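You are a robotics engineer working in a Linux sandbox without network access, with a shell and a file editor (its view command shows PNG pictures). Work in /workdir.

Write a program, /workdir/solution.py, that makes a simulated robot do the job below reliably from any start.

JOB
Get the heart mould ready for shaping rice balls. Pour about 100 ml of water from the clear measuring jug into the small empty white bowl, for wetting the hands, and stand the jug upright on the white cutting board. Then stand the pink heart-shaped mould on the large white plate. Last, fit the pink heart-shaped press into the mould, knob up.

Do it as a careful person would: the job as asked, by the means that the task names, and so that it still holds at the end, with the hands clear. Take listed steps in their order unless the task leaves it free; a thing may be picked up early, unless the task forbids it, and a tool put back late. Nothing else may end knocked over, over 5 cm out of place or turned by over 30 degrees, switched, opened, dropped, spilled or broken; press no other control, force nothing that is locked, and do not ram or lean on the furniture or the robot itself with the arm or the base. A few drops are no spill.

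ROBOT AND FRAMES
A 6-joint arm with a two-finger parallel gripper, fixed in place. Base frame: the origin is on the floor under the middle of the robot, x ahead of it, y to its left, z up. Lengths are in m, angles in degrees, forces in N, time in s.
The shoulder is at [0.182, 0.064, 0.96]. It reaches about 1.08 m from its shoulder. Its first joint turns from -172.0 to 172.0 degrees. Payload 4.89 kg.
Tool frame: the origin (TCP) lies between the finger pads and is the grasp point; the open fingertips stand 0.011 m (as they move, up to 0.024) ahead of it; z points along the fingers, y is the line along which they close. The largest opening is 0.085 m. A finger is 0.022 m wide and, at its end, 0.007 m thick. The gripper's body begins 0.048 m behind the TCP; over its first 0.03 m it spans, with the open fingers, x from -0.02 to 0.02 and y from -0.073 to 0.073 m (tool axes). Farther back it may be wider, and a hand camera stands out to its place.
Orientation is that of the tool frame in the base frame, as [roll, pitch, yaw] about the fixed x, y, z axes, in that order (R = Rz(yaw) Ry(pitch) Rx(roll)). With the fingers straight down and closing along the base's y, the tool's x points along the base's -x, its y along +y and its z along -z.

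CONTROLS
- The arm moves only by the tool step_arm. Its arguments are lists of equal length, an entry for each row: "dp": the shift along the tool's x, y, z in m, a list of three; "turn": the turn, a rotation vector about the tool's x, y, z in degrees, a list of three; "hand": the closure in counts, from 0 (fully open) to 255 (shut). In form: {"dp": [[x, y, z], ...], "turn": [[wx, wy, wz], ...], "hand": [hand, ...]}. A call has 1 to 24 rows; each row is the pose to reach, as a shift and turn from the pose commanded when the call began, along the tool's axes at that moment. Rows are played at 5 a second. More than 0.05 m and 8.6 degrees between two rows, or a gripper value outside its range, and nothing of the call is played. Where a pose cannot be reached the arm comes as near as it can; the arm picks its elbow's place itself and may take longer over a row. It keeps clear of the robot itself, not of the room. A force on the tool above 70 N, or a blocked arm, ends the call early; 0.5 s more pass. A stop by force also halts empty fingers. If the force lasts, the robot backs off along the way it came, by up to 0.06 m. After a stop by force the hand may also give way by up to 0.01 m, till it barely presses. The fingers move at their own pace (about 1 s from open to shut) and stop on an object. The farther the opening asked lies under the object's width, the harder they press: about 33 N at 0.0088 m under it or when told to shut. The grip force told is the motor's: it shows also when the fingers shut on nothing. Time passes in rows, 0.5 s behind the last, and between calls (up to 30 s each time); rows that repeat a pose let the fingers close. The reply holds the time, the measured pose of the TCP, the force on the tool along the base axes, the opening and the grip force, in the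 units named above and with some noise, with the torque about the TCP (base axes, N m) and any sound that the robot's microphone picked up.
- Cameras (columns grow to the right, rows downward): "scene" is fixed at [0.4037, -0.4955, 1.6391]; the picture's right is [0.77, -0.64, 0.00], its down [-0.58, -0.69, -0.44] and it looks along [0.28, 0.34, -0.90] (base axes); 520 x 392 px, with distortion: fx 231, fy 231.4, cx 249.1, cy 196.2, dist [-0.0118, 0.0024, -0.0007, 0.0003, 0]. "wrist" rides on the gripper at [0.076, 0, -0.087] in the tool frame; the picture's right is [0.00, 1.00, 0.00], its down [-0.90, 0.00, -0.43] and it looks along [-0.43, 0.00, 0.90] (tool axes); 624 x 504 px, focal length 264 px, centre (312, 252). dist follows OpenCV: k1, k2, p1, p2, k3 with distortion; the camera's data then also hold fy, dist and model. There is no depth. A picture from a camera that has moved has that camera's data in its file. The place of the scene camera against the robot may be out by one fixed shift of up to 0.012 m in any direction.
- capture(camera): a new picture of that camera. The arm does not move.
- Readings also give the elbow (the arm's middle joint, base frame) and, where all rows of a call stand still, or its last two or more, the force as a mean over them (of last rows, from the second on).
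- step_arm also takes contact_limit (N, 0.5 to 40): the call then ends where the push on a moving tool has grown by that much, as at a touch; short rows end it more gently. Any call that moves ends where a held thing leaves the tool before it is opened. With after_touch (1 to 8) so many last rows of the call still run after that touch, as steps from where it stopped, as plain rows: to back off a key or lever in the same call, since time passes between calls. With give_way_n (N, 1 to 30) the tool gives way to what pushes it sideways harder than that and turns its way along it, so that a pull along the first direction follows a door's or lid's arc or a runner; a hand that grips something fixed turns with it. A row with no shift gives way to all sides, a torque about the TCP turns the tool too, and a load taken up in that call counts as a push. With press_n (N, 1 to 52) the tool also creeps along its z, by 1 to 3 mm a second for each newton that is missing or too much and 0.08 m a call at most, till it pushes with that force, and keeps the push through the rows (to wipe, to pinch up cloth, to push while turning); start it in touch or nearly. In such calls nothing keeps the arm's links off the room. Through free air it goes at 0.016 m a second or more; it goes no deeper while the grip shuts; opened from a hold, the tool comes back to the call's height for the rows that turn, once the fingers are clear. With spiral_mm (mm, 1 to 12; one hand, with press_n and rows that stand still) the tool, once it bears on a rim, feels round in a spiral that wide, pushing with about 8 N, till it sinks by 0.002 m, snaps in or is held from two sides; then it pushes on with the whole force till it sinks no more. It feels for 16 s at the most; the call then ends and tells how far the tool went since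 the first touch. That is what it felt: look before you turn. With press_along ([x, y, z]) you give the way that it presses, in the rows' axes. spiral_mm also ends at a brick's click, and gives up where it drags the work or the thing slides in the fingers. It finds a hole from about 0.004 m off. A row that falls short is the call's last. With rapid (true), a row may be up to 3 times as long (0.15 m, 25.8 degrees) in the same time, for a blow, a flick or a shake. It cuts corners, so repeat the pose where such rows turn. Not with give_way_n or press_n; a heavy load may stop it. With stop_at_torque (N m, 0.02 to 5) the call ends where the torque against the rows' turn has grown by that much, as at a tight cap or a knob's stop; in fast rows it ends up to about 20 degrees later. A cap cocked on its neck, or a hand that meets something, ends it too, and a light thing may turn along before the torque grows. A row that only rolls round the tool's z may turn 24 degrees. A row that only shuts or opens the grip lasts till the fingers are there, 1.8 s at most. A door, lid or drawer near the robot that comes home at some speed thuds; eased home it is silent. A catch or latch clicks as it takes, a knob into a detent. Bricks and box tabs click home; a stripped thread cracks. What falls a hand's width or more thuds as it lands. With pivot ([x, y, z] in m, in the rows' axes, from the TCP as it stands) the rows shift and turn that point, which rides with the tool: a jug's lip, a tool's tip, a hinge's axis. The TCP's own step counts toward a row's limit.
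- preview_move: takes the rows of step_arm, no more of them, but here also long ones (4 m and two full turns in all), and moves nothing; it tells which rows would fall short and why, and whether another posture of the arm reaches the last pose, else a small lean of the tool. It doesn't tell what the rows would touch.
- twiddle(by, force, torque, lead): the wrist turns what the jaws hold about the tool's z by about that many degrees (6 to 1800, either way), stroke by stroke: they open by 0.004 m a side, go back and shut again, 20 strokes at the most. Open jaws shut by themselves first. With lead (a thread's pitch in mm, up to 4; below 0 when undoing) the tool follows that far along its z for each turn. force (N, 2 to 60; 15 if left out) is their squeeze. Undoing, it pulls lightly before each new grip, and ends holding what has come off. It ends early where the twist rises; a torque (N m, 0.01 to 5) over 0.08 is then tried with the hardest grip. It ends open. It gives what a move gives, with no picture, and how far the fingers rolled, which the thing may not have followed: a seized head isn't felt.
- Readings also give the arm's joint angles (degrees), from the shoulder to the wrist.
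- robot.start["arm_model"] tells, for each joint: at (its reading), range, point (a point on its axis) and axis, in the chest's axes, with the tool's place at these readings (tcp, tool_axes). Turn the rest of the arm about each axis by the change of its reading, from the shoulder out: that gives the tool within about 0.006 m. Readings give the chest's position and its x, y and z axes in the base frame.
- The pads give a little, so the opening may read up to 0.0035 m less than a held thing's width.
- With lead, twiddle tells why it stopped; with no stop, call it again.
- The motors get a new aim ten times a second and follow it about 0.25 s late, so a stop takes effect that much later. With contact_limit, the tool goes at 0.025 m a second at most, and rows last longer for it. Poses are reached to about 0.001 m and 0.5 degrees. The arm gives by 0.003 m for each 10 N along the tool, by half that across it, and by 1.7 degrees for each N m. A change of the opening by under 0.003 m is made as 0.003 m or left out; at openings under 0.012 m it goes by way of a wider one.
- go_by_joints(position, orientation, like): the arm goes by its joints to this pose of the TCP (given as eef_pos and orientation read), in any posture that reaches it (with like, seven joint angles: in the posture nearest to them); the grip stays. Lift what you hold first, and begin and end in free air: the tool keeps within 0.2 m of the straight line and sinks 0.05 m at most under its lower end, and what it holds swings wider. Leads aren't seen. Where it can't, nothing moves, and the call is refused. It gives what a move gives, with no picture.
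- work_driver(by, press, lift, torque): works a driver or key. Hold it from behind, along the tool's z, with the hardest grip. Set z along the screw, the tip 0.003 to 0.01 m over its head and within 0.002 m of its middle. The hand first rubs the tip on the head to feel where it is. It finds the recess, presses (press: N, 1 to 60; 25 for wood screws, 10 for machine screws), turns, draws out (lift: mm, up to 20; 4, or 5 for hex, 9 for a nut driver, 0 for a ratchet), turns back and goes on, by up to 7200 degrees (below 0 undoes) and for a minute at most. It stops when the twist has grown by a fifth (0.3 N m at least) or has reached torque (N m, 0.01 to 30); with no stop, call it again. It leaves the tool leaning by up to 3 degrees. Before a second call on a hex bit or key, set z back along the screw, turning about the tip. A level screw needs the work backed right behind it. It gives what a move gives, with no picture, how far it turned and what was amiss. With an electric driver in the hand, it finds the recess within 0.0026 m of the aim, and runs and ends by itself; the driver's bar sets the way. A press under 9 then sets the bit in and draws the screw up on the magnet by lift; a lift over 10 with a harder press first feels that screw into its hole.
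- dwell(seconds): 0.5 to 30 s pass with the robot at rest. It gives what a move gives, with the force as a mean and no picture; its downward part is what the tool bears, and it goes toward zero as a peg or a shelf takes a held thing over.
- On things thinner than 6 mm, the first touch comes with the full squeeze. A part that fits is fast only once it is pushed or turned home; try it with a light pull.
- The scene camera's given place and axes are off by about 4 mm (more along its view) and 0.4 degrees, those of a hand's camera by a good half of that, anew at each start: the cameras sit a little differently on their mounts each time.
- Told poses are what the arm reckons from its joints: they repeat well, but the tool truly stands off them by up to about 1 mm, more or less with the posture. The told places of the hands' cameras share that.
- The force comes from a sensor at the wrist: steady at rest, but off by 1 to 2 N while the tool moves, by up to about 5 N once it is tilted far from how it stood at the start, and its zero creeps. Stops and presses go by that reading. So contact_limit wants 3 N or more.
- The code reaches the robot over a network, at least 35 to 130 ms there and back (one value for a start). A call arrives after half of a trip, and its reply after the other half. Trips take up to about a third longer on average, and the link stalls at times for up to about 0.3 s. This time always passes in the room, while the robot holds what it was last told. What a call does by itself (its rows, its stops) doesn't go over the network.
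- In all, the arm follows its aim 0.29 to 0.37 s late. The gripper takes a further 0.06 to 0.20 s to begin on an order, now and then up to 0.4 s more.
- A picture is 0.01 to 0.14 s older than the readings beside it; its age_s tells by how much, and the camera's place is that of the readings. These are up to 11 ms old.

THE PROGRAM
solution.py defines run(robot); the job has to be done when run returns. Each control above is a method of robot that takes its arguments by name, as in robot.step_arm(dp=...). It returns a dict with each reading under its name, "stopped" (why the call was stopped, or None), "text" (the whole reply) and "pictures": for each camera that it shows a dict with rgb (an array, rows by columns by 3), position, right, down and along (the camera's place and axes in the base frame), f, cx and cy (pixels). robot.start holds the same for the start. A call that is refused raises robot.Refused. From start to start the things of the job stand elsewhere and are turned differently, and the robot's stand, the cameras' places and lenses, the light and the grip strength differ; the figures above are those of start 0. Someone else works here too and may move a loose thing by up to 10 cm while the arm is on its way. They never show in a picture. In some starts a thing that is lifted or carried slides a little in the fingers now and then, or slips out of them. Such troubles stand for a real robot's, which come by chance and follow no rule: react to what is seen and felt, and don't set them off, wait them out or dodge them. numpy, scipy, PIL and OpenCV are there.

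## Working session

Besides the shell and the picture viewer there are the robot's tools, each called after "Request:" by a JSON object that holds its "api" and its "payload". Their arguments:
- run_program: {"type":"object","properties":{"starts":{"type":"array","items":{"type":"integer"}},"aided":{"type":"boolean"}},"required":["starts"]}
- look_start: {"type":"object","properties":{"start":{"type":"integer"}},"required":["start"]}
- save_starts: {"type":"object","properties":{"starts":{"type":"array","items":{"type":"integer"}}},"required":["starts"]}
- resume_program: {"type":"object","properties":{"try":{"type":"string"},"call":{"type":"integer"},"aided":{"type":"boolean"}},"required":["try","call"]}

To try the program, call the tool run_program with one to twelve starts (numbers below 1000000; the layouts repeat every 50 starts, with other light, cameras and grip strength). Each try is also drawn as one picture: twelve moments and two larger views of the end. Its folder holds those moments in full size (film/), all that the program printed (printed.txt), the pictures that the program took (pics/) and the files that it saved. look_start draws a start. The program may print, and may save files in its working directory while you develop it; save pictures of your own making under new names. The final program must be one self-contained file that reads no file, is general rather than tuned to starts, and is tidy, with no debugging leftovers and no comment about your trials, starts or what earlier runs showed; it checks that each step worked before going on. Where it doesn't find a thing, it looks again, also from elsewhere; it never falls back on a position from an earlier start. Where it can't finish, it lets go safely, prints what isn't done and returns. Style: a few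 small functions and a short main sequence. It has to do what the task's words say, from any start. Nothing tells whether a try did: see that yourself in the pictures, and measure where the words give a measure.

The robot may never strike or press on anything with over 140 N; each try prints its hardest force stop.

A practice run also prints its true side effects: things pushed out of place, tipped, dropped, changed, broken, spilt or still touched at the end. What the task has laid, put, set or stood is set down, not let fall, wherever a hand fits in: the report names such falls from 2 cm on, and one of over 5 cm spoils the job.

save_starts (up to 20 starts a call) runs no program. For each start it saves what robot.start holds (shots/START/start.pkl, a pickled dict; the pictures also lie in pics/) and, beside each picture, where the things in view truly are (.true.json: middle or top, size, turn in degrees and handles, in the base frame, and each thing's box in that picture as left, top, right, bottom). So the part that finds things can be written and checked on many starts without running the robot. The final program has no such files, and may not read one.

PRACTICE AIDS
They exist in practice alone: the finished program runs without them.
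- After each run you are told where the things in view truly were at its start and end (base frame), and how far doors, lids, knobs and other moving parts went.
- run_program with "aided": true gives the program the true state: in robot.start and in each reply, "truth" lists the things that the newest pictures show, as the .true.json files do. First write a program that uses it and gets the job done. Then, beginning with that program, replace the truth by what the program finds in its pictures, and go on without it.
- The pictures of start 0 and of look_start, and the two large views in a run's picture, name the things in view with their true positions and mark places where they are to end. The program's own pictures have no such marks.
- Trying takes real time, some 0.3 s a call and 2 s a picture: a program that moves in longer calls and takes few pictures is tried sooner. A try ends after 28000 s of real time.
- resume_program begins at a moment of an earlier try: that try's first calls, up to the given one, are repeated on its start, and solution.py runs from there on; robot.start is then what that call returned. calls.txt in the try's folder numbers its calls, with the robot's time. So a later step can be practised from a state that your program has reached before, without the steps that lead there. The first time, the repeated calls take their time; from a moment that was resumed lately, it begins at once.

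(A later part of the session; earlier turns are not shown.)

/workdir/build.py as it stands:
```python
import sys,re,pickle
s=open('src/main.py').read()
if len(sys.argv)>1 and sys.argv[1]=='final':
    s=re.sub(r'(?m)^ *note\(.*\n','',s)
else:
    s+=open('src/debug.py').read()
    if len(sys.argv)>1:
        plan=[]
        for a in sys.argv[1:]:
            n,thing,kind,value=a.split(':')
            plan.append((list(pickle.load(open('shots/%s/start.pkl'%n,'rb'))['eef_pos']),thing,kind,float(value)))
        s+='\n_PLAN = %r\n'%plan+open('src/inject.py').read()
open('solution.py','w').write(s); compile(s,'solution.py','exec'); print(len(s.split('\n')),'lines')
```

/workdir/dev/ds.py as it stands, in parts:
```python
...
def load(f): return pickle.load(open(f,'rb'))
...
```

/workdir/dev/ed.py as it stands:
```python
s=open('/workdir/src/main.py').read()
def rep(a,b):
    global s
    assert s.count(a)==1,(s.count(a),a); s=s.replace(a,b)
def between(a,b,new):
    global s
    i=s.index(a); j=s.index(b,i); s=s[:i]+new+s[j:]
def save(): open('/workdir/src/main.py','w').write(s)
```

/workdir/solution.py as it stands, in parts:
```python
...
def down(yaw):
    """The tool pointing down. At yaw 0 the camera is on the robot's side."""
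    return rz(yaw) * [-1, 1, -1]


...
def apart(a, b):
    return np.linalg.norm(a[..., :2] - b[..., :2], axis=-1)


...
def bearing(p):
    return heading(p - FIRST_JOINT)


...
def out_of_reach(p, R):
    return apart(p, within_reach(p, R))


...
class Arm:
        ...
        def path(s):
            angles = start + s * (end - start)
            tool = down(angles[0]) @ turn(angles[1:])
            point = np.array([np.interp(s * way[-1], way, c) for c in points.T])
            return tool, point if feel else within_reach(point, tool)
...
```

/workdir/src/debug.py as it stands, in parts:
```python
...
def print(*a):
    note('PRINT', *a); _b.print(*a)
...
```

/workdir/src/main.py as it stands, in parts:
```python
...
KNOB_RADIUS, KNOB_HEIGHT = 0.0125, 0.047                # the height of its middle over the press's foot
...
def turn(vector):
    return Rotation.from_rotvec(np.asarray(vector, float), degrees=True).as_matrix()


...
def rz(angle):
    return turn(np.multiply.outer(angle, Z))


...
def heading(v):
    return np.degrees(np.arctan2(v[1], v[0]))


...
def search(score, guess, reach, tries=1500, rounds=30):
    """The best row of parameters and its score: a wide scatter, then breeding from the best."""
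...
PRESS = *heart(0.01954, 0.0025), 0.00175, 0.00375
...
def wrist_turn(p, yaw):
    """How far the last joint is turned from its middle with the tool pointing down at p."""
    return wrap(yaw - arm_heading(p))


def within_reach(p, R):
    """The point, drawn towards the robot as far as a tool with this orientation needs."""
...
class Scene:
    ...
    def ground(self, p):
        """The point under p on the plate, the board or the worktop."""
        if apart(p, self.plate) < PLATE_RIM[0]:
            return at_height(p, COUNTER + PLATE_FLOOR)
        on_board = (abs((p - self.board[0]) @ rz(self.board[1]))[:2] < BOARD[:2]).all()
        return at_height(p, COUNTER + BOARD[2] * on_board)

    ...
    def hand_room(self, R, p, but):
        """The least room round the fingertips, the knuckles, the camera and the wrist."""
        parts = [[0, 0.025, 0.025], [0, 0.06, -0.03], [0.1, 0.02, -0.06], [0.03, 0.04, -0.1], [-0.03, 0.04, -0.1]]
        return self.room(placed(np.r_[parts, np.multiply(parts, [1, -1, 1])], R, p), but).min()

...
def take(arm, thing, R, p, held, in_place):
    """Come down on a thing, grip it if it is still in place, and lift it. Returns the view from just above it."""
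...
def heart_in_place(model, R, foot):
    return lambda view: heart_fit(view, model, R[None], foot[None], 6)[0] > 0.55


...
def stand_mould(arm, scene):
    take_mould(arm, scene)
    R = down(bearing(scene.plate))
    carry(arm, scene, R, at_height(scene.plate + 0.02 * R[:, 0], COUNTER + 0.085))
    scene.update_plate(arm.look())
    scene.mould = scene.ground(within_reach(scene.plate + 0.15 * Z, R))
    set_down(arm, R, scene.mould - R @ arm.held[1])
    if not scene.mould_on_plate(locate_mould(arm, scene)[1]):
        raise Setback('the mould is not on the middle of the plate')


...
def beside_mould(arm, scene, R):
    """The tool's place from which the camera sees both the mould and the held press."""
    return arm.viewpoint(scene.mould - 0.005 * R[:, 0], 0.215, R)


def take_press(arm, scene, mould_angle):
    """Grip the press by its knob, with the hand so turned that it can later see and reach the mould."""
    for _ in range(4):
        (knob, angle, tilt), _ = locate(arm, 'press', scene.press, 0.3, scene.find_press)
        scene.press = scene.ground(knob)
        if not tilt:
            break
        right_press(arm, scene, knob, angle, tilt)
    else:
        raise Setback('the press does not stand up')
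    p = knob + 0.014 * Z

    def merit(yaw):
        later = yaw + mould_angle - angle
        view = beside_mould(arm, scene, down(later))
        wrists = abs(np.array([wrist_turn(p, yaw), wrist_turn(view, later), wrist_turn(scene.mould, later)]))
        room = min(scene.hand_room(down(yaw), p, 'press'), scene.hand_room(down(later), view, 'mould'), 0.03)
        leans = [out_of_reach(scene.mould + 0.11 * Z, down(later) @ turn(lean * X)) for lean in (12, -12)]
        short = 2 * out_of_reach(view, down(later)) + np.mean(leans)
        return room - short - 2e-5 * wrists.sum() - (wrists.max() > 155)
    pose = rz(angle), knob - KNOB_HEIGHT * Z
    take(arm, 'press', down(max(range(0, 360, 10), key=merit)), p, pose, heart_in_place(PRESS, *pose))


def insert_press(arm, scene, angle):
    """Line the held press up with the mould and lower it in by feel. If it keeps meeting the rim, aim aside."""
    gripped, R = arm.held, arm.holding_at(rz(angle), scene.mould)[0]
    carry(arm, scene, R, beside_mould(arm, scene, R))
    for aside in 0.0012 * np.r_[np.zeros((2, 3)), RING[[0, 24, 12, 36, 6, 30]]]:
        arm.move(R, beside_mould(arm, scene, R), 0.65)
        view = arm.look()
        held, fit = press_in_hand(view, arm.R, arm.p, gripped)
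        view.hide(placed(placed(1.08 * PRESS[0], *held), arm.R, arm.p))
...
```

Request:
{"api": "run_program", "payload": {"starts": [40,41,42,43,44,45,46,47,48,49]}}

```text
start 40: the program ran to its end; ended at 222 s after 114 calls; force stops 0; side effects: none; picture: runs/036_start40/film.png
truly, at the start (base frame, m): measuring jug middle [0.524, -0.276, 0.972], turned 61.0 degrees; small rice bowl middle [0.606, -0.098, 0.93], turned 178.0 degrees; board top [0.815, 0.08, 0.911], turned -88.0 degrees; heart rice mould middle [0.586, 0.158, 0.918], turned -120.0 degrees; serving plate top [0.756, -0.312, 0.906], turned -4.0 degrees; heart rice press middle [0.439, 0.413, 0.928], turned 57.0 degrees; heart mould top [0.587, 0.158, 0.9], turned -120.0 degrees; white board middle [0.815, 0.08, 0.905], turned -88.0 degrees
truly, at the end (base frame, m): measuring jug middle [0.821, 0.066, 0.983], turned -60.0 degrees; small rice bowl middle [0.606, -0.098, 0.93], turned 178.0 degrees; heart rice mould middle [0.759, -0.314, 0.924], turned -157.0 degrees; serving plate top [0.756, -0.312, 0.906], turned -4.0 degrees; heart rice press middle [0.76, -0.313, 0.934], turned -158.0 degrees; heart mould top [0.759, -0.315, 0.906], turned -157.0 degrees; serving plate middle [0.756, -0.312, 0.91], turned -4.0 degrees; lunch box catch middle [0.973, -0.32, 0.944], turned to 0.0 degrees (shut 0.0, open 100.0); lunch box lid middle [1.047, -0.315, 0.967], turned to -0.0 degrees (shut 0.0, open 105.0); dip dish middle [0.93, -0.195, 0.913], turned -90.0 degrees; lunch box middle [1.05, -0.315, 0.921], turned -86.0 degrees; right unit drawer middle [0.627, -0.2, 0.78], slid to 0.0 (shut 0.0, open 0.475); nori strip middle [1.048, -0.135, 0.905], its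 own corners [[1.0, -0.119, 0.904], [1.0, -0.151, 0.904], [1.095, -0.151, 0.904], [1.095, -0.119, 0.904]], 100% lying open
truly, parts that move: right unit drawer slides from 0 (shut) to 475 (open) mm: 0 at the start, 0 to 0 on the way, 0 at the end; lunch box catch turns from 0 (shut) to 100 (open) degrees: 0 at the start, 0 to 0 on the way, 0 at the end; lunch box lid turns from 0 (shut) to 105 (open) degrees: -0 at the start, -0 to -0 on the way, -0 at the end
fit_press: it has moved, or something is in the way
Done, with about 103 ml in the bowl.

start 41: the program ran to its end; ended at 202 s after 110 calls; force stops 0; side effects: none; picture: runs/036_start41/film.png
truly, at the start (base frame, m): measuring jug middle [0.53, -0.22, 0.972], turned -38.0 degrees; small rice bowl middle [0.532, -0.048, 0.93], turned 179.0 degrees; board top [0.865, 0.03, 0.911], turned -89.0 degrees; heart rice mould middle [0.482, 0.27, 0.918], turned 86.0 degrees; serving plate top [0.801, -0.374, 0.906], turned 168.0 degrees; heart rice press middle [0.632, 0.452, 0.928], turned -23.0 degrees; heart mould top [0.481, 0.27, 0.9], turned 86.0 degrees
truly, at the end (base frame, m): measuring jug middle [0.871, 0.015, 0.983], turned -60.0 degrees; small rice bowl middle [0.532, -0.048, 0.93], turned 179.0 degrees; board top [0.865, 0.03, 0.911], turned -89.0 degrees; heart rice mould middle [0.806, -0.373, 0.924], turned 21.0 degrees; serving plate top [0.801, -0.374, 0.906], turned 168.0 degrees; heart rice press middle [0.806, -0.373, 0.934], turned 20.0 degrees; heart mould top [0.805, -0.372, 0.906], turned 21.0 degrees; serving plate middle [0.801, -0.374, 0.91], turned 168.0 degrees; lunch box catch middle [1.023, -0.371, 0.944], turned to 0.0 degrees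 (shut 0.0, open 100.0); dip dish middle [0.98, -0.245, 0.913], turned -90.0 degrees; lunch box lid middle [1.097, -0.365, 0.967], turned to -0.0 degrees (shut 0.0, open 105.0); right unit drawer middle [0.677, -0.25, 0.78], slid to 0.0 (shut 0.0, open 0.475); lunch box middle [1.1, -0.365, 0.921], turned -86.0 degrees
truly, parts that move: right unit drawer slides from 0 (shut) to 475 (open) mm: 0 at the start, 0 to 0 on the way, 0 at the end; right middle cupboard door turns from 0 (shut) to 108 (open) degrees: 0 at the start, 0 to 0 on the way, 0 at the end; lunch box catch turns from 0 (shut) to 100 (open) degrees: 0 at the start, 0 to 0 on the way, 0 at the end; lunch box lid turns from 0 (shut) to 105 (open) degrees: -0 at the start, -0 to -0 on the way, -0 at the end; kitchen scale tare button slides from 0 (shut) to 2 (open) mm: -0 at the start, -0 to -0 on the way, -0 at the end
stand_mould: it has moved, or something is in the way
Done, with about 104 ml in the bowl.

start 42: the program ran to its end; ended at 203 s after 111 calls; force stops 0; side effects: none; picture: runs/036_start42/film.png
truly, at the start (base frame, m): measuring jug middle [0.412, -0.212, 0.972], turned 160.0 degrees; small rice bowl middle [0.402, -0.007, 0.93], turned 38.0 degrees; board top [0.72, 0.086, 0.911], turned 89.0 degrees; heart rice mould middle [0.488, 0.397, 0.918], turned -73.0 degrees; serving plate top [0.695, -0.25, 0.906], turned 81.0 degrees; heart rice press middle [0.414, 0.294, 0.928], turned -180.0 degrees; heart mould top [0.489, 0.397, 0.9], turned -73.0 degrees
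truly, at the end (base frame, m): measuring jug middle [0.728, 0.074, 0.983], turned -60.0 degrees; small rice bowl middle [0.402, -0.007, 0.93], turned 38.0 degrees; board top [0.72, 0.086, 0.911], turned 89.0 degrees; heart rice mould middle [0.697, -0.253, 0.924], turned -154.0 degrees; serving plate top [0.695, -0.25, 0.906], turned 81.0 degrees; heart rice press middle [0.697, -0.252, 0.934], turned -154.0 degrees; heart mould top [0.697, -0.253, 0.906], turned -154.0 degrees; serving plate middle [0.695, -0.25, 0.91], turned 81.0 degrees; lunch box catch middle [0.923, -0.321, 0.944], turned to 0.0 degrees (shut 0.0, open 100.0); dip dish middle [0.88, -0.195, 0.913], turned -90.0 degrees; lunch box lid middle [0.997, -0.315, 0.967], turned to -0.0 degrees (shut 0.0, open 105.0); lunch box middle [1.0, -0.315, 0.921], turned -86.0 degrees; nori strip middle [0.998, -0.135, 0.905], its own corners [[0.95, -0.119, 0.904], [0.95, -0.152, 0.904], [1.045, -0.152, 0.904], [1.045, -0.119, 0.904]], 100% lying open; nori strip middle [1.0, -0.085, 0.905], its own corners [[0.954, -0.065, 0.904], [0.951, -0.097, 0.904], [1.046, -0.106, 0.904], [1.049, -0.073, 0.904]], 100% lying open; nori tray middle [1.0, -0.085, 0.906], turned -93.0 degrees; right unit drawer middle [0.577, -0.2, 0.78], slid to 0.0 (shut 0.0, open 0.475)
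truly, parts that move: right unit drawer slides from 0 (shut) to 475 (open) mm: 0 at the start, 0 to 0 on the way, 0 at the end; lunch box catch turns from 0 (shut) to 100 (open) degrees: 0 at the start, 0 to 0 on the way, 0 at the end; lunch box lid turns from 0 (shut) to 105 (open) degrees: -0 at the start, -0 to -0 on the way, -0 at the end
fit_press: it has moved, or something is in the way
Done, with about 101 ml in the bowl.

start 43: the program ran to its end; ended at 173 s after 98 calls; force stops 0; side effects: none; picture: runs/036_start43/film.png
truly, at the start (base frame, m): measuring jug middle [0.417, -0.275, 0.972], turned -107.0 degrees; small rice bowl middle [0.497, -0.062, 0.93], turned 177.0 degrees; board top [0.765, 0.08, 0.911], turned -88.0 degrees; heart rice mould middle [0.456, 0.135, 0.918], turned 21.0 degrees; serving plate top [0.683, -0.24, 0.906], turned -84.0 degrees; heart rice press middle [0.557, 0.411, 0.928], turned -105.0 degrees; heart mould top [0.456, 0.136, 0.9], turned 21.0 degrees; triangle rice press middle [0.687, 0.36, 0.928], turned -90.0 degrees
truly, at the end (base frame, m): measuring jug middle [0.772, 0.065, 0.983], turned -60.0 degrees; small rice bowl middle [0.497, -0.062, 0.93], turned 177.0 degrees; heart rice mould middle [0.684, -0.24, 0.924], turned 26.0 degrees; serving plate top [0.683, -0.24, 0.906], turned -84.0 degrees; heart rice press middle [0.683, -0.239, 0.934], turned 26.0 degrees; heart mould top [0.684, -0.239, 0.906], turned 26.0 degrees; serving plate middle [0.683, -0.24, 0.91], turned -84.0 degrees; lunch box catch middle [0.923, -0.32, 0.944], turned to 0.0 degrees (shut 0.0, open 100.0); dip dish middle [0.88, -0.195, 0.913], turned -90.0 degrees; lunch box lid middle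 [0.997, -0.315, 0.967], turned to -0.0 degrees (shut 0.0, open 105.0); lunch box middle [1.0, -0.315, 0.921], turned -86.0 degrees; nori strip middle [0.998, -0.135, 0.905], its own corners [[0.95, -0.119, 0.904], [0.95, -0.151, 0.904], [1.045, -0.151, 0.904], [1.045, -0.119, 0.904]], 100% lying open; nori strip middle [1.0, -0.085, 0.905], its own corners [[0.954, -0.064, 0.904], [0.951, -0.097, 0.904], [1.046, -0.106, 0.904], [1.049, -0.073, 0.904]], 100% lying open; nori tray middle [1.0, -0.085, 0.906], turned -93.0 degrees; right unit drawer middle [0.577, -0.2, 0.78], slid to 0.0 (shut 0.0, open 0.475); nori strip middle [1.002, -0.035, 0.905], its own corners [[0.955, -0.018, 0.904], [0.954, -0.051, 0.904], [1.049, -0.052, 0.904], [1.05, -0.019, 0.904]], 100% lying open
truly, parts that move: right unit drawer slides from 0 (shut) to 475 (open) mm: 0 at the start, 0 to 0 on the way, 0 at the end; lunch box catch turns from 0 (shut) to 100 (open) degrees: 0 at the start, 0 to 0 on the way, 0 at the end; lunch box lid turns from 0 (shut) to 105 (open) degrees: -0 at the start, -0 to -0 on the way, -0 at the end
Done, with about 101 ml in the bowl.

start 44: the program ran to its end; ended at 194 s after 108 calls; force stops 0; side effects: none; picture: runs/036_start44/film.png
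truly, at the start (base frame, m): measuring jug middle [0.58, -0.295, 0.972], turned -2.0 degrees; small rice bowl middle [0.588, -0.009, 0.93], turned -177.0 degrees; board top [0.815, 0.13, 0.911], turned -89.0 degrees; heart rice mould middle [0.45, 0.352, 0.918], turned 37.0 degrees; serving plate top [0.795, -0.235, 0.906], turned -90.0 degrees; heart rice press middle [0.505, 0.17, 0.928], turned -131.0 degrees; heart mould top [0.449, 0.353, 0.9], turned 37.0 degrees
truly, at the end (base frame, m): measuring jug middle [0.823, 0.117, 0.983], turned -60.0 degrees; small rice bowl middle [0.588, -0.009, 0.93], turned -177.0 degrees; heart rice mould middle [0.796, -0.234, 0.924], turned 29.0 degrees; serving plate top [0.795, -0.235, 0.906], turned -90.0 degrees; heart rice press middle [0.795, -0.234, 0.934], turned 30.0 degrees; heart mould top [0.795, -0.233, 0.906], turned 29.0 degrees; serving plate middle [0.795, -0.235, 0.91], turned -90.0 degrees; lunch box catch middle [0.973, -0.271, 0.944], turned to 0.0 degrees (shut 0.0, open 100.0); dip dish middle [0.93, -0.145, 0.913], turned -90.0 degrees; lunch box lid middle [1.047, -0.265, 0.967], turned to -0.0 degrees (shut 0.0, open 105.0); lunch box middle [1.05, -0.265, 0.921], turned -86.0 degrees; right unit drawer middle [0.627, -0.15, 0.78], slid to 0.0 (shut 0.0, open 0.475)
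truly, parts that move: lunch box catch turns from 0 (shut) to 100 (open) degrees: 0 at the start, 0 to 0 on the way, 0 at the end; right unit drawer slides from 0 (shut) to 475 (open) mm: 0 at the start, 0 to 0 on the way, 0 at the end; lunch box lid turns from 0 (shut) to 105 (open) degrees: -0 at the start, -0 to -0 on the way, -0 at the end; right middle cupboard door turns from 0 (shut) to 108 (open) degrees: 0 at the start, 0 to 0 on the way, 0 at the end
Done, with about 101 ml in the bowl.

start 45: the program ran to its end; ended at 178 s after 97 calls; force stops 0; side effects: none; picture: runs/036_start45/film.png
truly, at the start (base frame, m): measuring jug middle [0.513, -0.287, 0.972], turned -108.0 degrees; small rice bowl middle [0.627, -0.029, 0.93], turned -67.0 degrees; board top [0.865, 0.13, 0.911], turned -88.0 degrees; heart rice mould middle [0.542, 0.122, 0.918], turned -23.0 degrees; serving plate top [0.781, -0.295, 0.906], turned -89.0 degrees; heart rice press middle [0.556, 0.542, 0.928], turned 72.0 degrees; heart mould top [0.542, 0.123, 0.9], turned -23.0 degrees
truly, at the end (base frame, m): measuring jug middle [0.872, 0.117, 0.983], turned -61.0 degrees; small rice bowl middle [0.627, -0.029, 0.93], turned -67.0 degrees; board top [0.865, 0.13, 0.911], turned -89.0 degrees; heart rice mould middle [0.779, -0.292, 0.924], turned -69.0 degrees; serving plate top [0.781, -0.295, 0.906], turned -89.0 degrees; heart rice press middle [0.78, -0.291, 0.934], turned -69.0 degrees; heart mould top [0.78, -0.292, 0.906], turned -69.0 degrees; serving plate middle [0.781, -0.295, 0.91], turned -89.0 degrees; lunch box catch middle [1.023, -0.27, 0.944], turned to 0.0 degrees (shut 0.0, open 100.0); dip dish middle [0.98, -0.145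, 0.913], turned -90.0 degrees; lunch box lid middle [1.097, -0.265, 0.967], turned to -0.0 degrees (shut 0.0, open 105.0); right unit drawer middle [0.677, -0.15, 0.78], slid to 0.0 (shut 0.0, open 0.475); lunch box middle [1.1, -0.265, 0.921], turned -86.0 degrees
truly, parts that move: right unit drawer slides from 0 (shut) to 475 (open) mm: 0 at the start, 0 to 0 on the way, 0 at the end; lunch box catch turns from 0 (shut) to 100 (open) degrees: 0 at the start, 0 to 0 on the way, 0 at the end; lunch box lid turns from 0 (shut) to 105 (open) degrees: -0 at the start, -0 to -0 on the way, -0 at the end; kitchen scale tare button slides from 0 (shut) to 2 (open) mm: -0 at the start, -0 to -0 on the way, -0 at the end
Done, with about 100 ml in the bowl.

start 46: the program ran to its end; ended at 176 s after 97 calls; force stops 0; side effects: none; picture: runs/036_start46/film.png
truly, at the start (base frame, m): measuring jug middle [0.579, -0.167, 0.972], turned 179.0 degrees; small rice bowl middle [0.502, 0.018, 0.93], turned 91.0 degrees; board top [0.849, 0.121, 0.911], turned -87.0 degrees; heart rice mould middle [0.627, 0.337, 0.918], turned -143.0 degrees; serving plate top [0.797, -0.204, 0.906], turned -88.0 degrees; heart rice press middle [0.541, 0.464, 0.928], turned -104.0 degrees; heart mould top [0.627, 0.336, 0.9], turned -143.0 degrees
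truly, at the end (base frame, m): measuring jug middle [0.857, 0.108, 0.983], turned -60.0 degrees; small rice bowl middle [0.502, 0.018, 0.93], turned 91.0 degrees; board top [0.849, 0.121, 0.911], turned -87.0 degrees; heart rice mould middle [0.799, -0.207, 0.924], turned -148.0 degrees; serving plate top [0.797, -0.204, 0.906], turned -88.0 degrees; heart rice press middle [0.799, -0.207, 0.934], turned -149.0 degrees; heart mould top [0.799, -0.208, 0.906], turned -148.0 degrees; serving plate middle [0.797, -0.204, 0.91], turned -88.0 degrees; lunch box catch middle [1.023, -0.271, 0.944], turned to 0.0 degrees (shut 0.0, open 100.0); dip dish middle [0.98, -0.145, 0.913], turned -90.0 degrees; lunch box lid middle [1.097, -0.265, 0.967], turned to -0.0 degrees (shut 0.0, open 105.0); right unit drawer middle [0.677, -0.15, 0.78], slid to 0.0 (shut 0.0, open 0.475); lunch box middle [1.1, -0.265, 0.921], turned -86.0 degrees; nori strip middle [1.098, -0.085, 0.905], its own corners [[1.05, -0.069, 0.904], [1.05, -0.102, 0.904], [1.145, -0.102, 0.904], [1.145, -0.069, 0.904]], 100% lying open
truly, parts that move: right unit drawer slides from 0 (shut) to 475 (open) mm: 0 at the start, 0 to 0 on the way, 0 at the end; lunch box catch turns from 0 (shut) to 100 (open) degrees: 0 at the start, 0 to 0 on the way, 0 at the end; right middle cupboard door turns from 0 (shut) to 108 (open) degrees: 0 at the start, 0 to 0 on the way, 0 at the end; lunch box lid turns from 0 (shut) to 105 (open) degrees: -0 at the start, -0 to -0 on the way, -0 at the end
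Done, with about 103 ml in the bowl.

start 47: the program ran to its end; ended at 204 s after 114 calls; force stops 0; side effects: none; picture: runs/036_start47/film.png
truly, at the start (base frame, m): measuring jug middle [0.57, -0.267, 0.972], turned 74.0 degrees; small rice bowl middle [0.579, -0.042, 0.93], turned -53.0 degrees; board top [0.815, 0.08, 0.911], turned -89.0 degrees; heart rice mould middle [0.491, 0.169, 0.918], turned 20.0 degrees; serving plate top [0.795, -0.352, 0.906], turned -86.0 degrees; heart rice press middle [0.514, 0.339, 0.928], turned 96.0 degrees; heart mould top [0.491, 0.17, 0.9], turned 20.0 degrees
truly, at the end (base frame, m): measuring jug middle [0.825, 0.068, 0.983], turned -60.0 degrees; small rice bowl middle [0.579, -0.042, 0.93], turned -53.0 degrees; board top [0.815, 0.08, 0.911], turned -89.0 degrees; heart rice mould middle [0.796, -0.349, 0.924], turned 22.0 degrees; serving plate top [0.795, -0.352, 0.906], turned -86.0 degrees; heart rice press middle [0.797, -0.349, 0.934], turned 23.0 degrees; heart mould top [0.796, -0.348, 0.906], turned 22.0 degrees; serving plate middle [0.795, -0.352, 0.91], turned -86.0 degrees; lunch box catch middle [0.973, -0.321, 0.944], turned to 0.0 degrees (shut 0.0, open 100.0); lunch box lid middle [1.047, -0.315, 0.967], turned to -0.0 degrees (shut 0.0, open 105.0); dip dish middle [0.93, -0.195, 0.913], turned -90.0 degrees; lunch box middle [1.05, -0.315, 0.921], turned -86.0 degrees; right unit drawer middle [0.627, -0.2, 0.78], slid to 0.0 (shut 0.0, open 0.475)
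truly, parts that move: lunch box catch turns from 0 (shut) to 100 (open) degrees: 0 at the start, 0 to 0 on the way, 0 at the end; right unit drawer slides from 0 (shut) to 475 (open) mm: 0 at the start, 0 to 0 on the way, 0 at the end; lunch box lid turns from 0 (shut) to 105 (open) degrees: -0 at the start, -0 to -0 on the way, -0 at the end; right middle cupboard door turns from 0 (shut) to 108 (open) degrees: 0 at the start, 0 to 0 on the way, 0 at the end
Done, with about 103 ml in the bowl.

start 48: the program ran to its end; ended at 194 s after 100 calls; force stops 0; side effects: none; picture: runs/036_start48/film.png
truly, at the start (base frame, m): measuring jug middle [0.574, -0.357, 0.972], turned -112.0 degrees; small rice bowl middle [0.58, -0.047, 0.93], turned 142.0 degrees; board top [0.865, 0.03, 0.911], turned -88.0 degrees; heart rice mould middle [0.52, 0.267, 0.918], turned 43.0 degrees; serving plate top [0.847, -0.423, 0.907], turned -6.0 degrees; heart rice press middle [0.647, 0.312, 0.928], turned 7.0 degrees; heart mould top [0.519, 0.268, 0.9], turned 43.0 degrees
truly, at the end (base frame, m): measuring jug middle [0.871, 0.018, 0.983], turned -60.0 degrees; small rice bowl middle [0.58, -0.047, 0.93], turned 142.0 degrees; board top [0.865, 0.03, 0.911], turned -88.0 degrees; heart rice mould middle [0.816, -0.4, 0.927], turned 19.0 degrees; serving plate top [0.847, -0.423, 0.907], turned -6.0 degrees; heart rice press middle [0.817, -0.401, 0.936], turned 18.0 degrees; heart mould top [0.814, -0.398, 0.909], turned 19.0 degrees; serving plate middle [0.847, -0.423, 0.91], turned -6.0 degrees; lunch box catch middle [1.023, -0.37, 0.944], turned to 0.0 degrees (shut 0.0, open 100.0); dip dish middle [0.98, -0.245, 0.913],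 turned -90.0 degrees; lunch box lid middle [1.097, -0.365, 0.967], turned to -0.0 degrees (shut 0.0, open 105.0); right unit drawer middle [0.677, -0.25, 0.78], slid to 0.0 (shut 0.0, open 0.475); lunch box middle [1.1, -0.365, 0.921], turned -86.0 degrees
truly, parts that move: right unit drawer slides from 0 (shut) to 475 (open) mm: 0 at the start, 0 to 0 on the way, 0 at the end; lunch box catch turns from 0 (shut) to 100 (open) degrees: 0 at the start, 0 to 0 on the way, 0 at the end; right middle cupboard door turns from 0 (shut) to 108 (open) degrees: 0 at the start, 0 to 0 on the way, 0 at the end; lunch box lid turns from 0 (shut) to 105 (open) degrees: -0 at the start, -0 to -0 on the way, -0 at the end
Done, with about 91 ml in the bowl.

start 49: the program ran to its end; ended at 231 s after 135 calls; force stops 0; side effects: none; picture: runs/036_start49/film.png
truly, at the start (base frame, m): measuring jug middle [0.502, -0.162, 0.972], turned 39.0 degrees; small rice bowl middle [0.469, 0.04, 0.93], turned 94.0 degrees; board top [0.815, 0.13, 0.911], turned -88.0 degrees; heart rice mould middle [0.488, 0.35, 0.918], turned -134.0 degrees; serving plate top [0.727, -0.199, 0.906], turned 2.0 degrees; heart rice press middle [0.613, 0.347, 0.928], turned 55.0 degrees; heart mould top [0.489, 0.349, 0.9], turned -134.0 degrees
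truly, at the end (base frame, m): measuring jug middle [0.823, 0.116, 0.983], turned -60.0 degrees; small rice bowl middle [0.469, 0.04, 0.93], turned 94.0 degrees; board top [0.815, 0.13, 0.911], turned -89.0 degrees; heart rice mould middle [0.728, -0.2, 0.924], turned -149.0 degrees; serving plate top [0.727, -0.199, 0.906], turned 2.0 degrees; heart rice press middle [0.73, -0.2, 0.934], turned -150.0 degrees; heart mould top [0.729, -0.2, 0.906], turned -149.0 degrees; serving plate middle [0.727, -0.199, 0.91], turned 2.0 degrees; lunch box catch middle [0.973, -0.27, 0.944], turned to 0.0 degrees (shut 0.0, open 100.0); dip dish middle [0.93, -0.145, 0.913], turned -90.0 degrees; lunch box lid middle [1.047, -0.265, 0.967], turned to -0.0 degrees (shut 0.0, open 105.0); lunch box middle [1.05, -0.265, 0.921], turned -86.0 degrees; nori strip middle [1.048, -0.085, 0.905], its own corners [[1.0, -0.069, 0.904], [1.0, -0.101, 0.904], [1.095, -0.101, 0.904], [1.095, -0.069, 0.904]], 100% lying open; nori strip middle [1.05, -0.035, 0.905], its own corners [[1.004, -0.014, 0.904], [1.001, -0.047, 0.904], [1.096, -0.056, 0.904], [1.099, -0.023, 0.904]], 100% lying open; nori tray middle [1.05, -0.035, 0.906], turned -93.0 degrees; right unit drawer middle [0.627, -0.15, 0.78], slid to 0.0 (shut 0.0, open 0.475)
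truly, parts that move: right unit drawer slides from 0 (shut) to 475 (open) mm: 0 at the start, 0 to 0 on the way, 0 at the end; lunch box catch turns from 0 (shut) to 100 (open) degrees: 0 at the start, 0 to 0 on the way, 0 at the end; right middle cupboard door turns from 0 (shut) to 108 (open) degrees: 0 at the start, 0 to 0 on the way, 0 at the end; lunch box lid turns from 0 (shut) to 105 (open) degrees: -0 at the start, -0 to -0 on the way, -0 at the end
pour_water: the jug has slid too far in the fingers
Done, with about 103 ml in the bowl.
```

View /workdir/runs/036_start48/film.png

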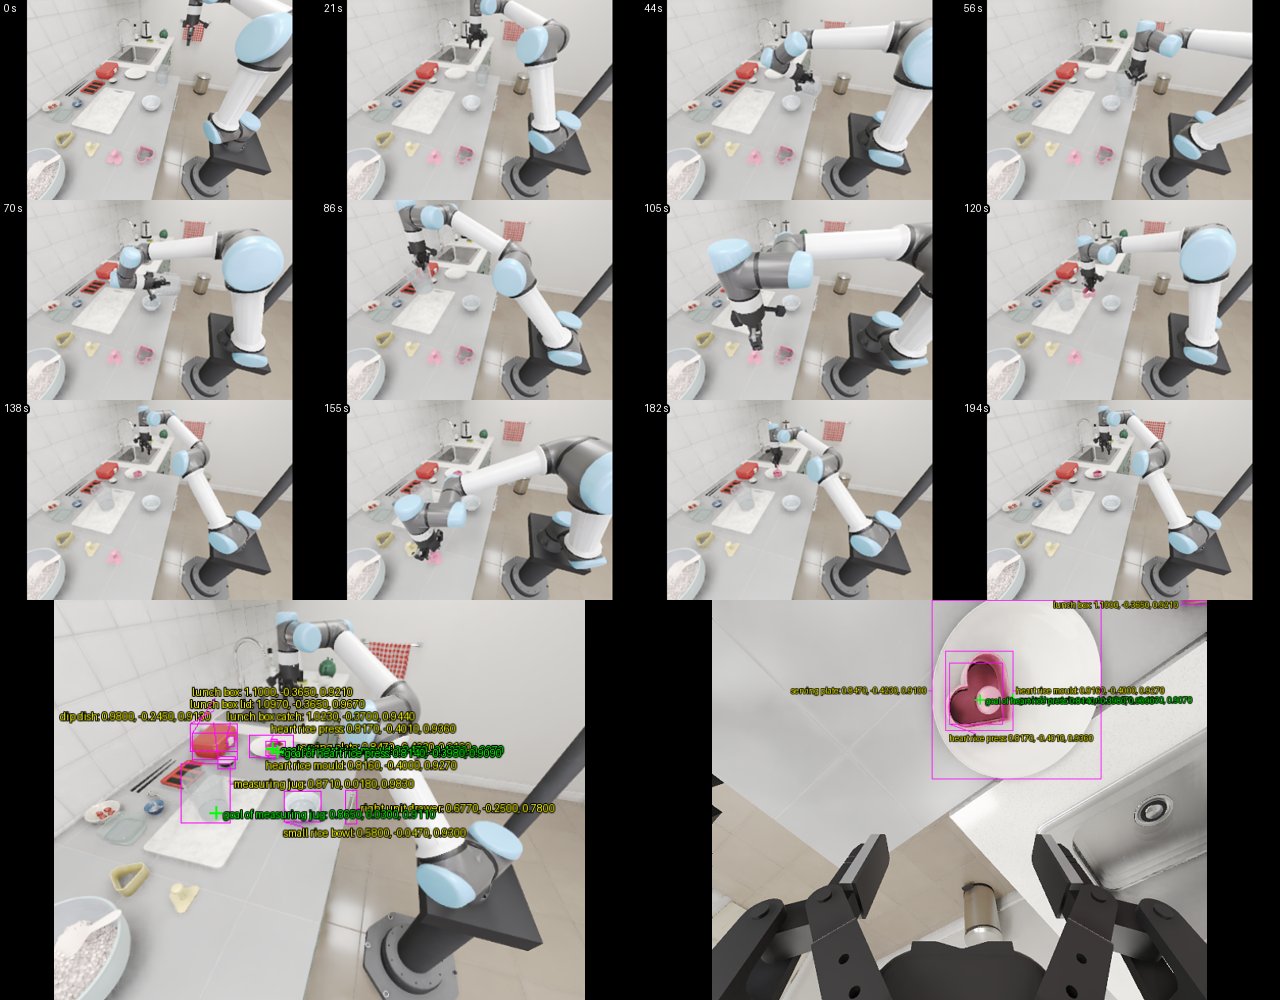

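View /workdir/runs/036_start49/film.png

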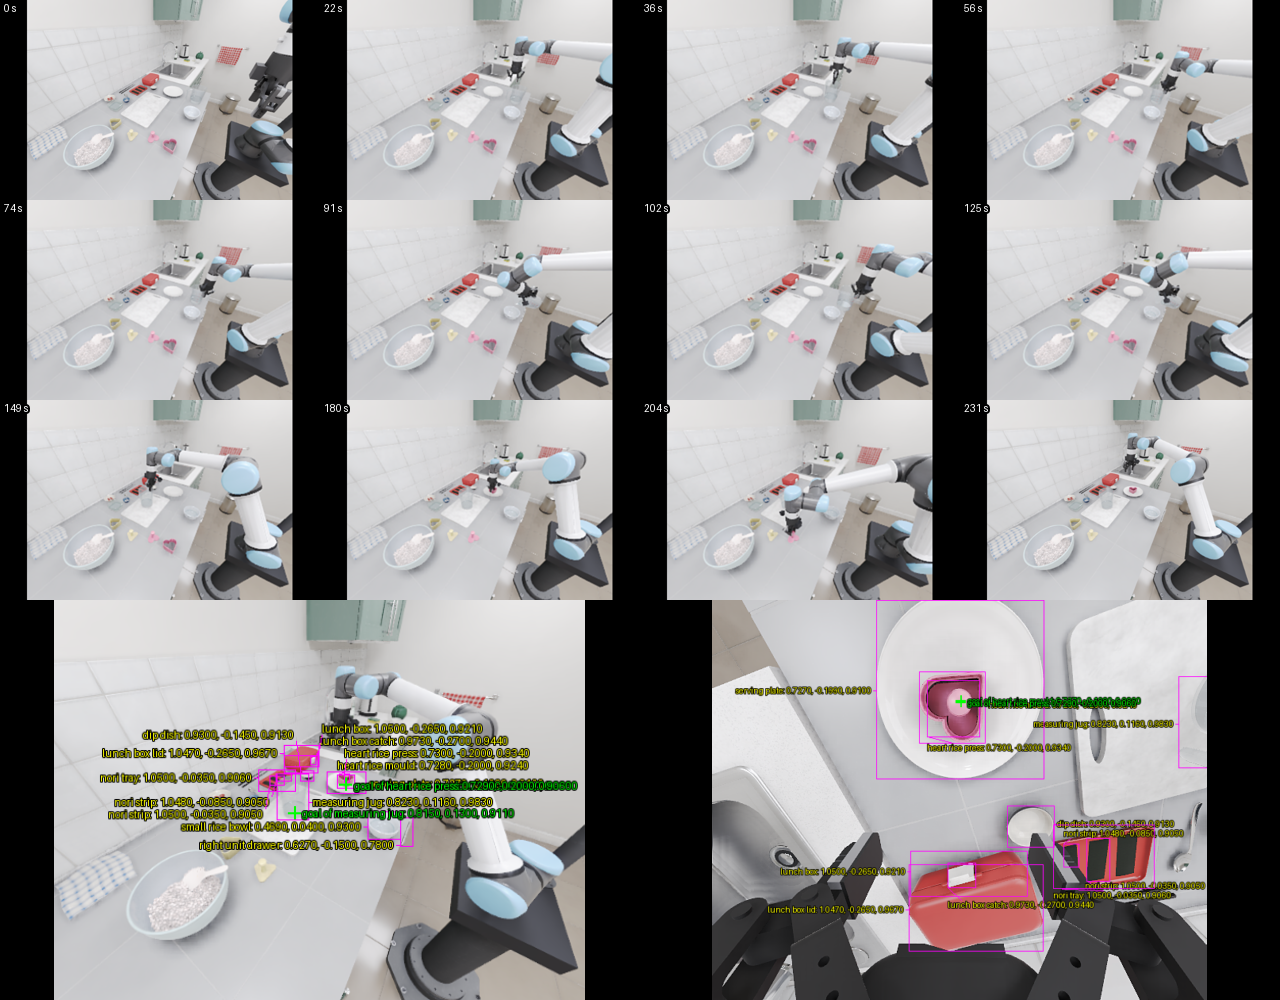

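```bash
cd /workdir && export OMP_NUM_THREADS=1 && ls shots | tr '\n' ' ' && python - <<'E'
import json,glob,numpy as np,sys
sys.path.insert(0,'.')
import solution as S
P={}
for d in glob.glob('shots/*'):
    n=int(d.split('/')[1])
    for f in glob.glob(d+'/**/*.true.json',recursive=True):
        j=json.load(open(f))
        t=j if isinstance(j,list) else j.get('things',j)
        for e in t:
            if 'serving plate' in e.get('name',''):
                p=e.get('middle') or e.get('top'); P[n%50]=p[:2]
P.update({30:(.719,-.34),31:(.734,-.246),32:(.703,-.273),33:(.76,-.31),34:(.787,-.394),35:(.728,-.355),36:(.759,-.236),37:(.682,-.362),38:(.712,-.317),39:(.764,-.352),40:(.756,-.312),41:(.801,-.374),42:(.695,-.25),43:(.683,-.24),44:(.795,-.235),45:(.781,-.295),46:(.797,-.204),47:(.795,-.352),48:(.847,-.423),49:(.727,-.199)})
print(len(P))
rows=[]
for n,p in P.items():
    p=np.array([*p,0.9]); R=S.down(S.bearing(p))
    rows.append((round(float(S.apart(p,S.FIRST_JOINT)),3),n,round(1000*float(S.out_of_reach(p+0.15*S.Z,R))),round(1000*float(S.out_of_reach(p+0.12*S.Z,R)))))
print(sorted(rows)[::-1][:12])
E
ls runs/036_start48/pics | tail -12; cat runs/036_start48/calls.txt | tail -40
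```

```text
0 1 10 101 102 103 11 112 116 117 118 119 12 120 121 122 123 124 125 126 127 128 129 13 14 15 150 151 152 153 154 16 17 18 19 2 20 21 22 23 24 25 26 27 28 29 3 4 5 6 60 7 71 76 8 9 095_wrist.json
095_wrist.png
098_wrist.json
098_wrist.png
101_wrist.json
101_wrist.png
104_wrist.json
104_wrist.png
114_wrist.json
114_wrist.png
124_wrist.json
124_wrist.png
61 109.2 s capture
62 112.0 s step_arm
63 112.1 s capture
64 114.4 s step_arm
65 116.2 s step_arm
66 120.0 s step_arm
67 123.8 s step_arm
68 123.9 s capture
69 125.5 s step_arm
70 129.0 s step_arm
71 130.6 s step_arm
72 132.4 s step_arm
73 133.9 s step_arm
74 137.5 s step_arm
75 137.6 s capture
76 139.3 s step_arm
77 139.3 s capture
78 144.8 s step_arm
79 144.9 s capture
80 150.1 s step_arm
81 151.7 s step_arm
82 151.8 s capture
83 154.6 s step_arm
84 154.7 s capture
85 156.8 s step_arm
86 158.4 s step_arm
87 163.0 s step_arm
88 167.6 s step_arm
89 172.2 s step_arm
90 176.8 s step_arm
91 178.0 s step_arm
92 178.1 s capture
93 180.4 s step_arm
94 181.6 s step_arm
95 186.4 s step_arm
96 188.1 s step_arm
97 190.0 s step_arm
98 191.4 s step_arm
99 194.0 s step_arm
100 194.1 s captureTraceback (most recent call last):
  File "<stdin>", line 12, in <module>
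TypeError: 'NoneType' object is not subscriptable
```

```bash
cd /workdir && export OMP_NUM_THREADS=1 && python - <<'E'
import json,glob,numpy as np,sys
sys.path.insert(0,'.')
import solution as S
P={}
shown=False
for d in glob.glob('shots/*'):
    n=int(d.split('/')[1])
    for f in glob.glob(d+'/**/*.true.json',recursive=True):
        j=json.load(open(f))
        t=j if isinstance(j,list) else j.get('things',j)
        for e in t:
            if 'serving plate' in e.get('name',''):
                if not shown: print(e); shown=True
                for k,v in e.items():
                    if isinstance(v,list) and len(v)==3 and abs(v[2]-0.91)<0.01: P[n%50]=v[:2]
P.update({30:(.719,-.34),31:(.734,-.246),32:(.703,-.273),33:(.76,-.31),34:(.787,-.394),35:(.728,-.355),36:(.759,-.236),37:(.682,-.362),38:(.712,-.317),39:(.764,-.352),40:(.756,-.312),41:(.801,-.374),42:(.695,-.25),43:(.683,-.24),44:(.795,-.235),45:(.781,-.295),46:(.797,-.204),47:(.795,-.352),48:(.847,-.423),49:(.727,-.199)})
print(len(P))
rows=[]
for n,p in P.items():
    p=np.array([*p,0.9]); R=S.down(S.bearing(p))
    rows.append((round(float(S.apart(p,S.FIRST_JOINT)),3),n,round(1000*float(S.out_of_reach(p+0.15*S.Z,R))),round(1000*float(S.out_of_reach(p+0.12*S.Z,R)))))
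print(sorted(rows)[::-1][:12])
import cv2
ims=[cv2.imread('runs/036_start48/pics/%03d_wrist.png'%k) for k in (95,114,124)]
cv2.imwrite('view/s48.png',np.hstack(ims))
E
```

```text
{'name': 'serving plate', 'top': [0.694, -0.241, 0.906], 'size': [0.117, 0.117], 'yaw': -8.0}
50
[(0.893, 48, 45, 32), (0.842, 18, 0, 0), (0.83, 41, 0, 0), (0.827, 34, 0, 0), (0.824, 26, 0, 0), (0.824, 17, 0, 0), (0.818, 28, 0, 0), (0.815, 47, 0, 0), (0.808, 1, 0, 0), (0.804, 19, 0, 0), (0.789, 0, 0, 0), (0.788, 9, 0, 0)]
```

View /workdir/view/s48.png

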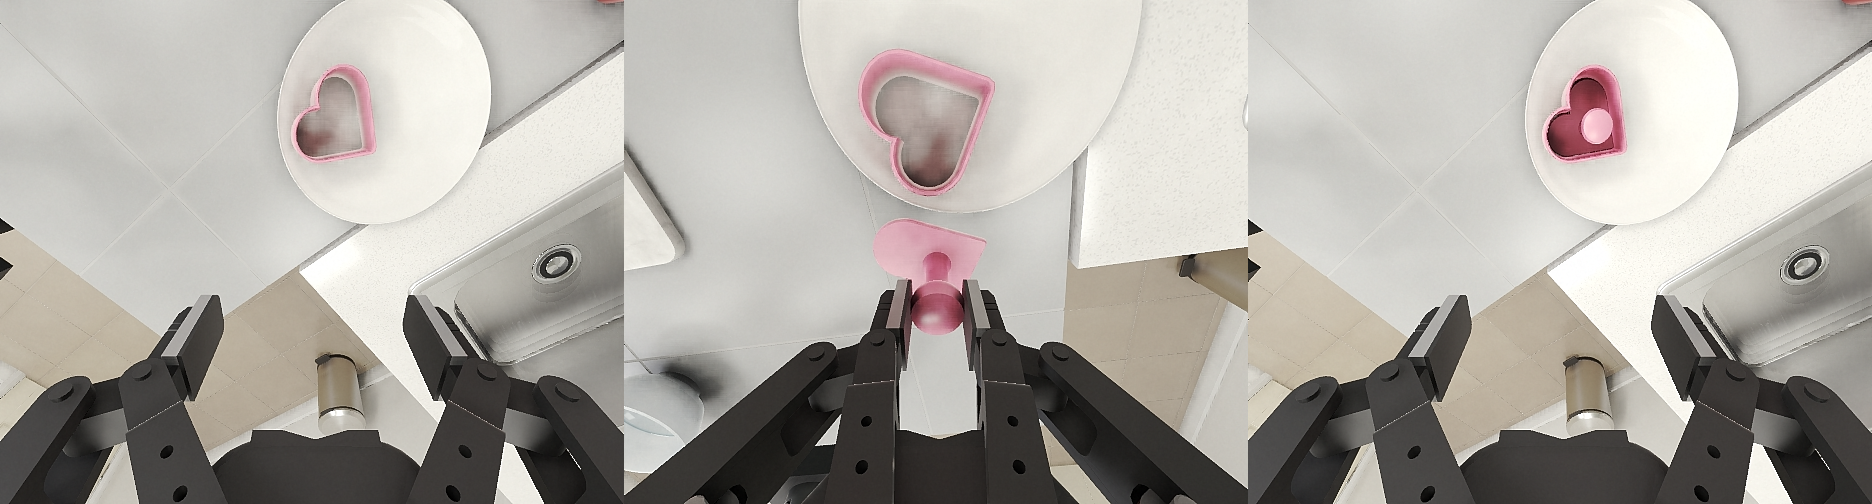

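```bash
cd /workdir && python - <<'E'
import glob,re
rows=[]
for f in sorted(glob.glob('runs/0[12345]*/log.txt')):
    L=[l for l in open(f) if 'POURED' in l]
    v=[]
    for l in L:
        m=re.search(r'POURED (\S+) tilt (\S+) water (\S+)',l)
        if m: v.append((m.group(1)[:5],m.group(2)[:5],m.group(3)[:5]))
    v=[x for x in v if x[1] not in('0','0.0')]
    if len(v)>=3: print(f.split('/')[1],v)
    if v: rows.append((f.split('/')[1],v[-1][0]))
import numpy as np
a=np.array([float(r[1]) for r in rows if r[0]>='024' and r[1]!='None'])
print(len(a),np.sort(a).round(0))
E
```

```text
016_start0 [('7.337', '63.72', '202.9'), ('61.47', '67.18', '214.4'), ('98.80', '70.68', '214.2')]
017_start10 [('42.83', '67.80', '188.9'), ('89.23', '73.34', '179.2'), ('111.8', '74.47', '192.1')]
017_start11 [('48.03', '66.07', '214.4'), ('88.20', '70.67', '203.6'), ('115.9', '71.79', '220.6')]
018_start18 [('8.615', '64.90', '189.4'), ('50.06', '68.41', '189.4'), ('105.5', '73.29', '196.0')]
018_start5 [('60.52', '68.80', '195.6'), ('87.01', '72.62', '183.6'), ('105.8', '73.96', '190.4')]
019_start1 [('46.22', '67.39', '196.8'), ('0.000', '72.49', '97.85'), ('163.4', '78.83', '211.2')]
019_start18 [('13.82', '64.41', '200.6'), ('45.24', '67.39', '195.9'), ('97.78', '72.59', '194.6')]
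019_start20 [('11.57', '64.47', '197.7'), ('52.59', '67.65', '200.3'), ('87.40', '72.13', '188.7'), ('109.7', '73.37', '199.4')]
020_start18 [('0', '64.39', '187.1'), ('53.71', '68.61', '190.9'), ('109.9', '73.12', '201.8')]
020_start22 [('0', '62.76', '208.3'), ('52.27', '66.72', '210.6'), ('102.6', '71.06', '214.2')]
021_start10 [('41.87', '67.76', '188.2'), ('88.04', '72.98', '177.2'), ('107.0', '74.15', '185.3')]
024_start60 [('15.94', '64.31', '204.0'), ('90.61', '71.49', '195.6'), ('103.4', '72.28', '200.1')]
024_start64 [('39.18', '67.66', '186.6'), ('88.76', '73.15', '176.3'), ('111.0', '74.24', '188.4')]
025_start68 [('49.36', '67.12', '202.9'), ('90.08', '71.59', '194.0'), ('108.0', '72.43', '203.0')]
025_start69 [('14.59', '67.11', '168.3'), ('47.07', '69.52', '173.4'), ('88.30', '74.56', '162.7'), ('108.1', '75.70', '171.9')]
025_start70 [('0', '62.50', '211.8'), ('45.66', '65.79', '215.4'), ('96.82', '70.42', '213.3')]
025_start71 [('32.62', '65.79', '202.5'), ('87.87', '71.64', '191.3'), ('110.7', '72.68', '203.1')]
025_start72 [('13.19', '62.53', '224.5'), ('47.91', '64.76', '230.4'), ('90.74', '69.07', '222.2'), ('106.7', '69.80', '229.9')]
025_start74 [('45.59', '66.65', '204.8'), ('89.82', '71.41', '195.6'), ('109.5', '72.27', '206.2')]
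029_start113 [('10.33', '63.00', '215.5'), ('44.85', '65.49', '218.4'), ('101.1', '70.43', '217.5')]
029_start76 [('11.20', '65.84', '180.4'), ('42.95', '68.45', '181.4'), ('96.61', '74.02', '176.0')]
032_start122 [('35.72', '67.30', '187.2'), ('88.10', '73.40', '173.3'), ('109.8', '74.89', '181.2')]
033_start19 [('35.38', '65.70', '206.3'), ('85.14', '71.56', '189.5'), ('115.9', '73.16', '203.4')]
034_start18 [('0', '64.11', '190.5'), ('49.66', '67.56', '198.2'), ('106.1', '72.32', '200.3')]
69 [ 90.  93.  94.  95.  96.  96.  97.  97.  97.  97.  97.  97.  97.  97.
  98.  98.  98.  98.  98.  98.  99.  99.  99.  99.  99.  99. 100. 100.
 100. 100. 100. 100. 100. 100. 101. 101. 101. 101. 101. 101. 101. 102.
 102. 102. 102. 103. 103. 103. 103. 104. 104. 104. 105. 105. 106. 106.
 106. 106. 107. 107. 108. 108. 110. 110. 111. 111. 111. 111. 116.]
```

```bash
cd /workdir && cp solution.py /tmp/solution_036.py && cp src/main.py /tmp/main_036.py && python - <<'E'
import sys; sys.path.insert(0,'dev')
from ed import *
rep("scene.mould = scene.ground(within_reach(scene.plate + 0.15 * Z, R))","scene.mould = scene.ground(within_reach(scene.plate + 0.06 * Z, R))")
between("    p = knob + 0.014 * Z\n","def insert_press",'''    outward = turn(-220 * out_of_reach(scene.mould + 0.15 * Z, down(0)) * rz(bearing(scene.mould))[:, 1])

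    def grip(yaw):
        R = rz(angle - mould_angle) @ outward @ down(yaw)
        return R, knob - 0.014 * R[:, 2]

    def merit(yaw):
        (R, p), later = grip(yaw), outward @ down(yaw)
        view = beside_mould(arm, scene, later)
        wrists = np.abs([wrist_turn(p, heading(-R[:, 0])), wrist_turn(view, yaw), wrist_turn(scene.mould, yaw)])
        room = min(scene.hand_room(R, p, 'press'), scene.hand_room(later, view, 'mould'), 0.03)
        rolled = [out_of_reach(scene.mould + 0.11 * Z, later @ turn(roll * X)) for roll in (12, -12)]
        return room - 2 * out_of_reach(view, later) - np.mean(rolled) - 2e-5 * wrists.sum() - (wrists.max() > 155)
    pose = rz(angle), knob - KNOB_HEIGHT * Z
    take(arm, 'press', *grip(max(range(0, 360, 10), key=merit)), pose, heart_in_place(PRESS, *pose))


''')
rep('''    """Grip the press by its knob, with the hand so turned that it can later see and reach the mould."""''',
    '''    """Grip the press by its knob, with the hand so turned and leant that it can later see and reach the mould."""''')
save()
E
python build.py && awk 'length>120' src/main.py | wc -l
```

```text
1077 lines
0
```

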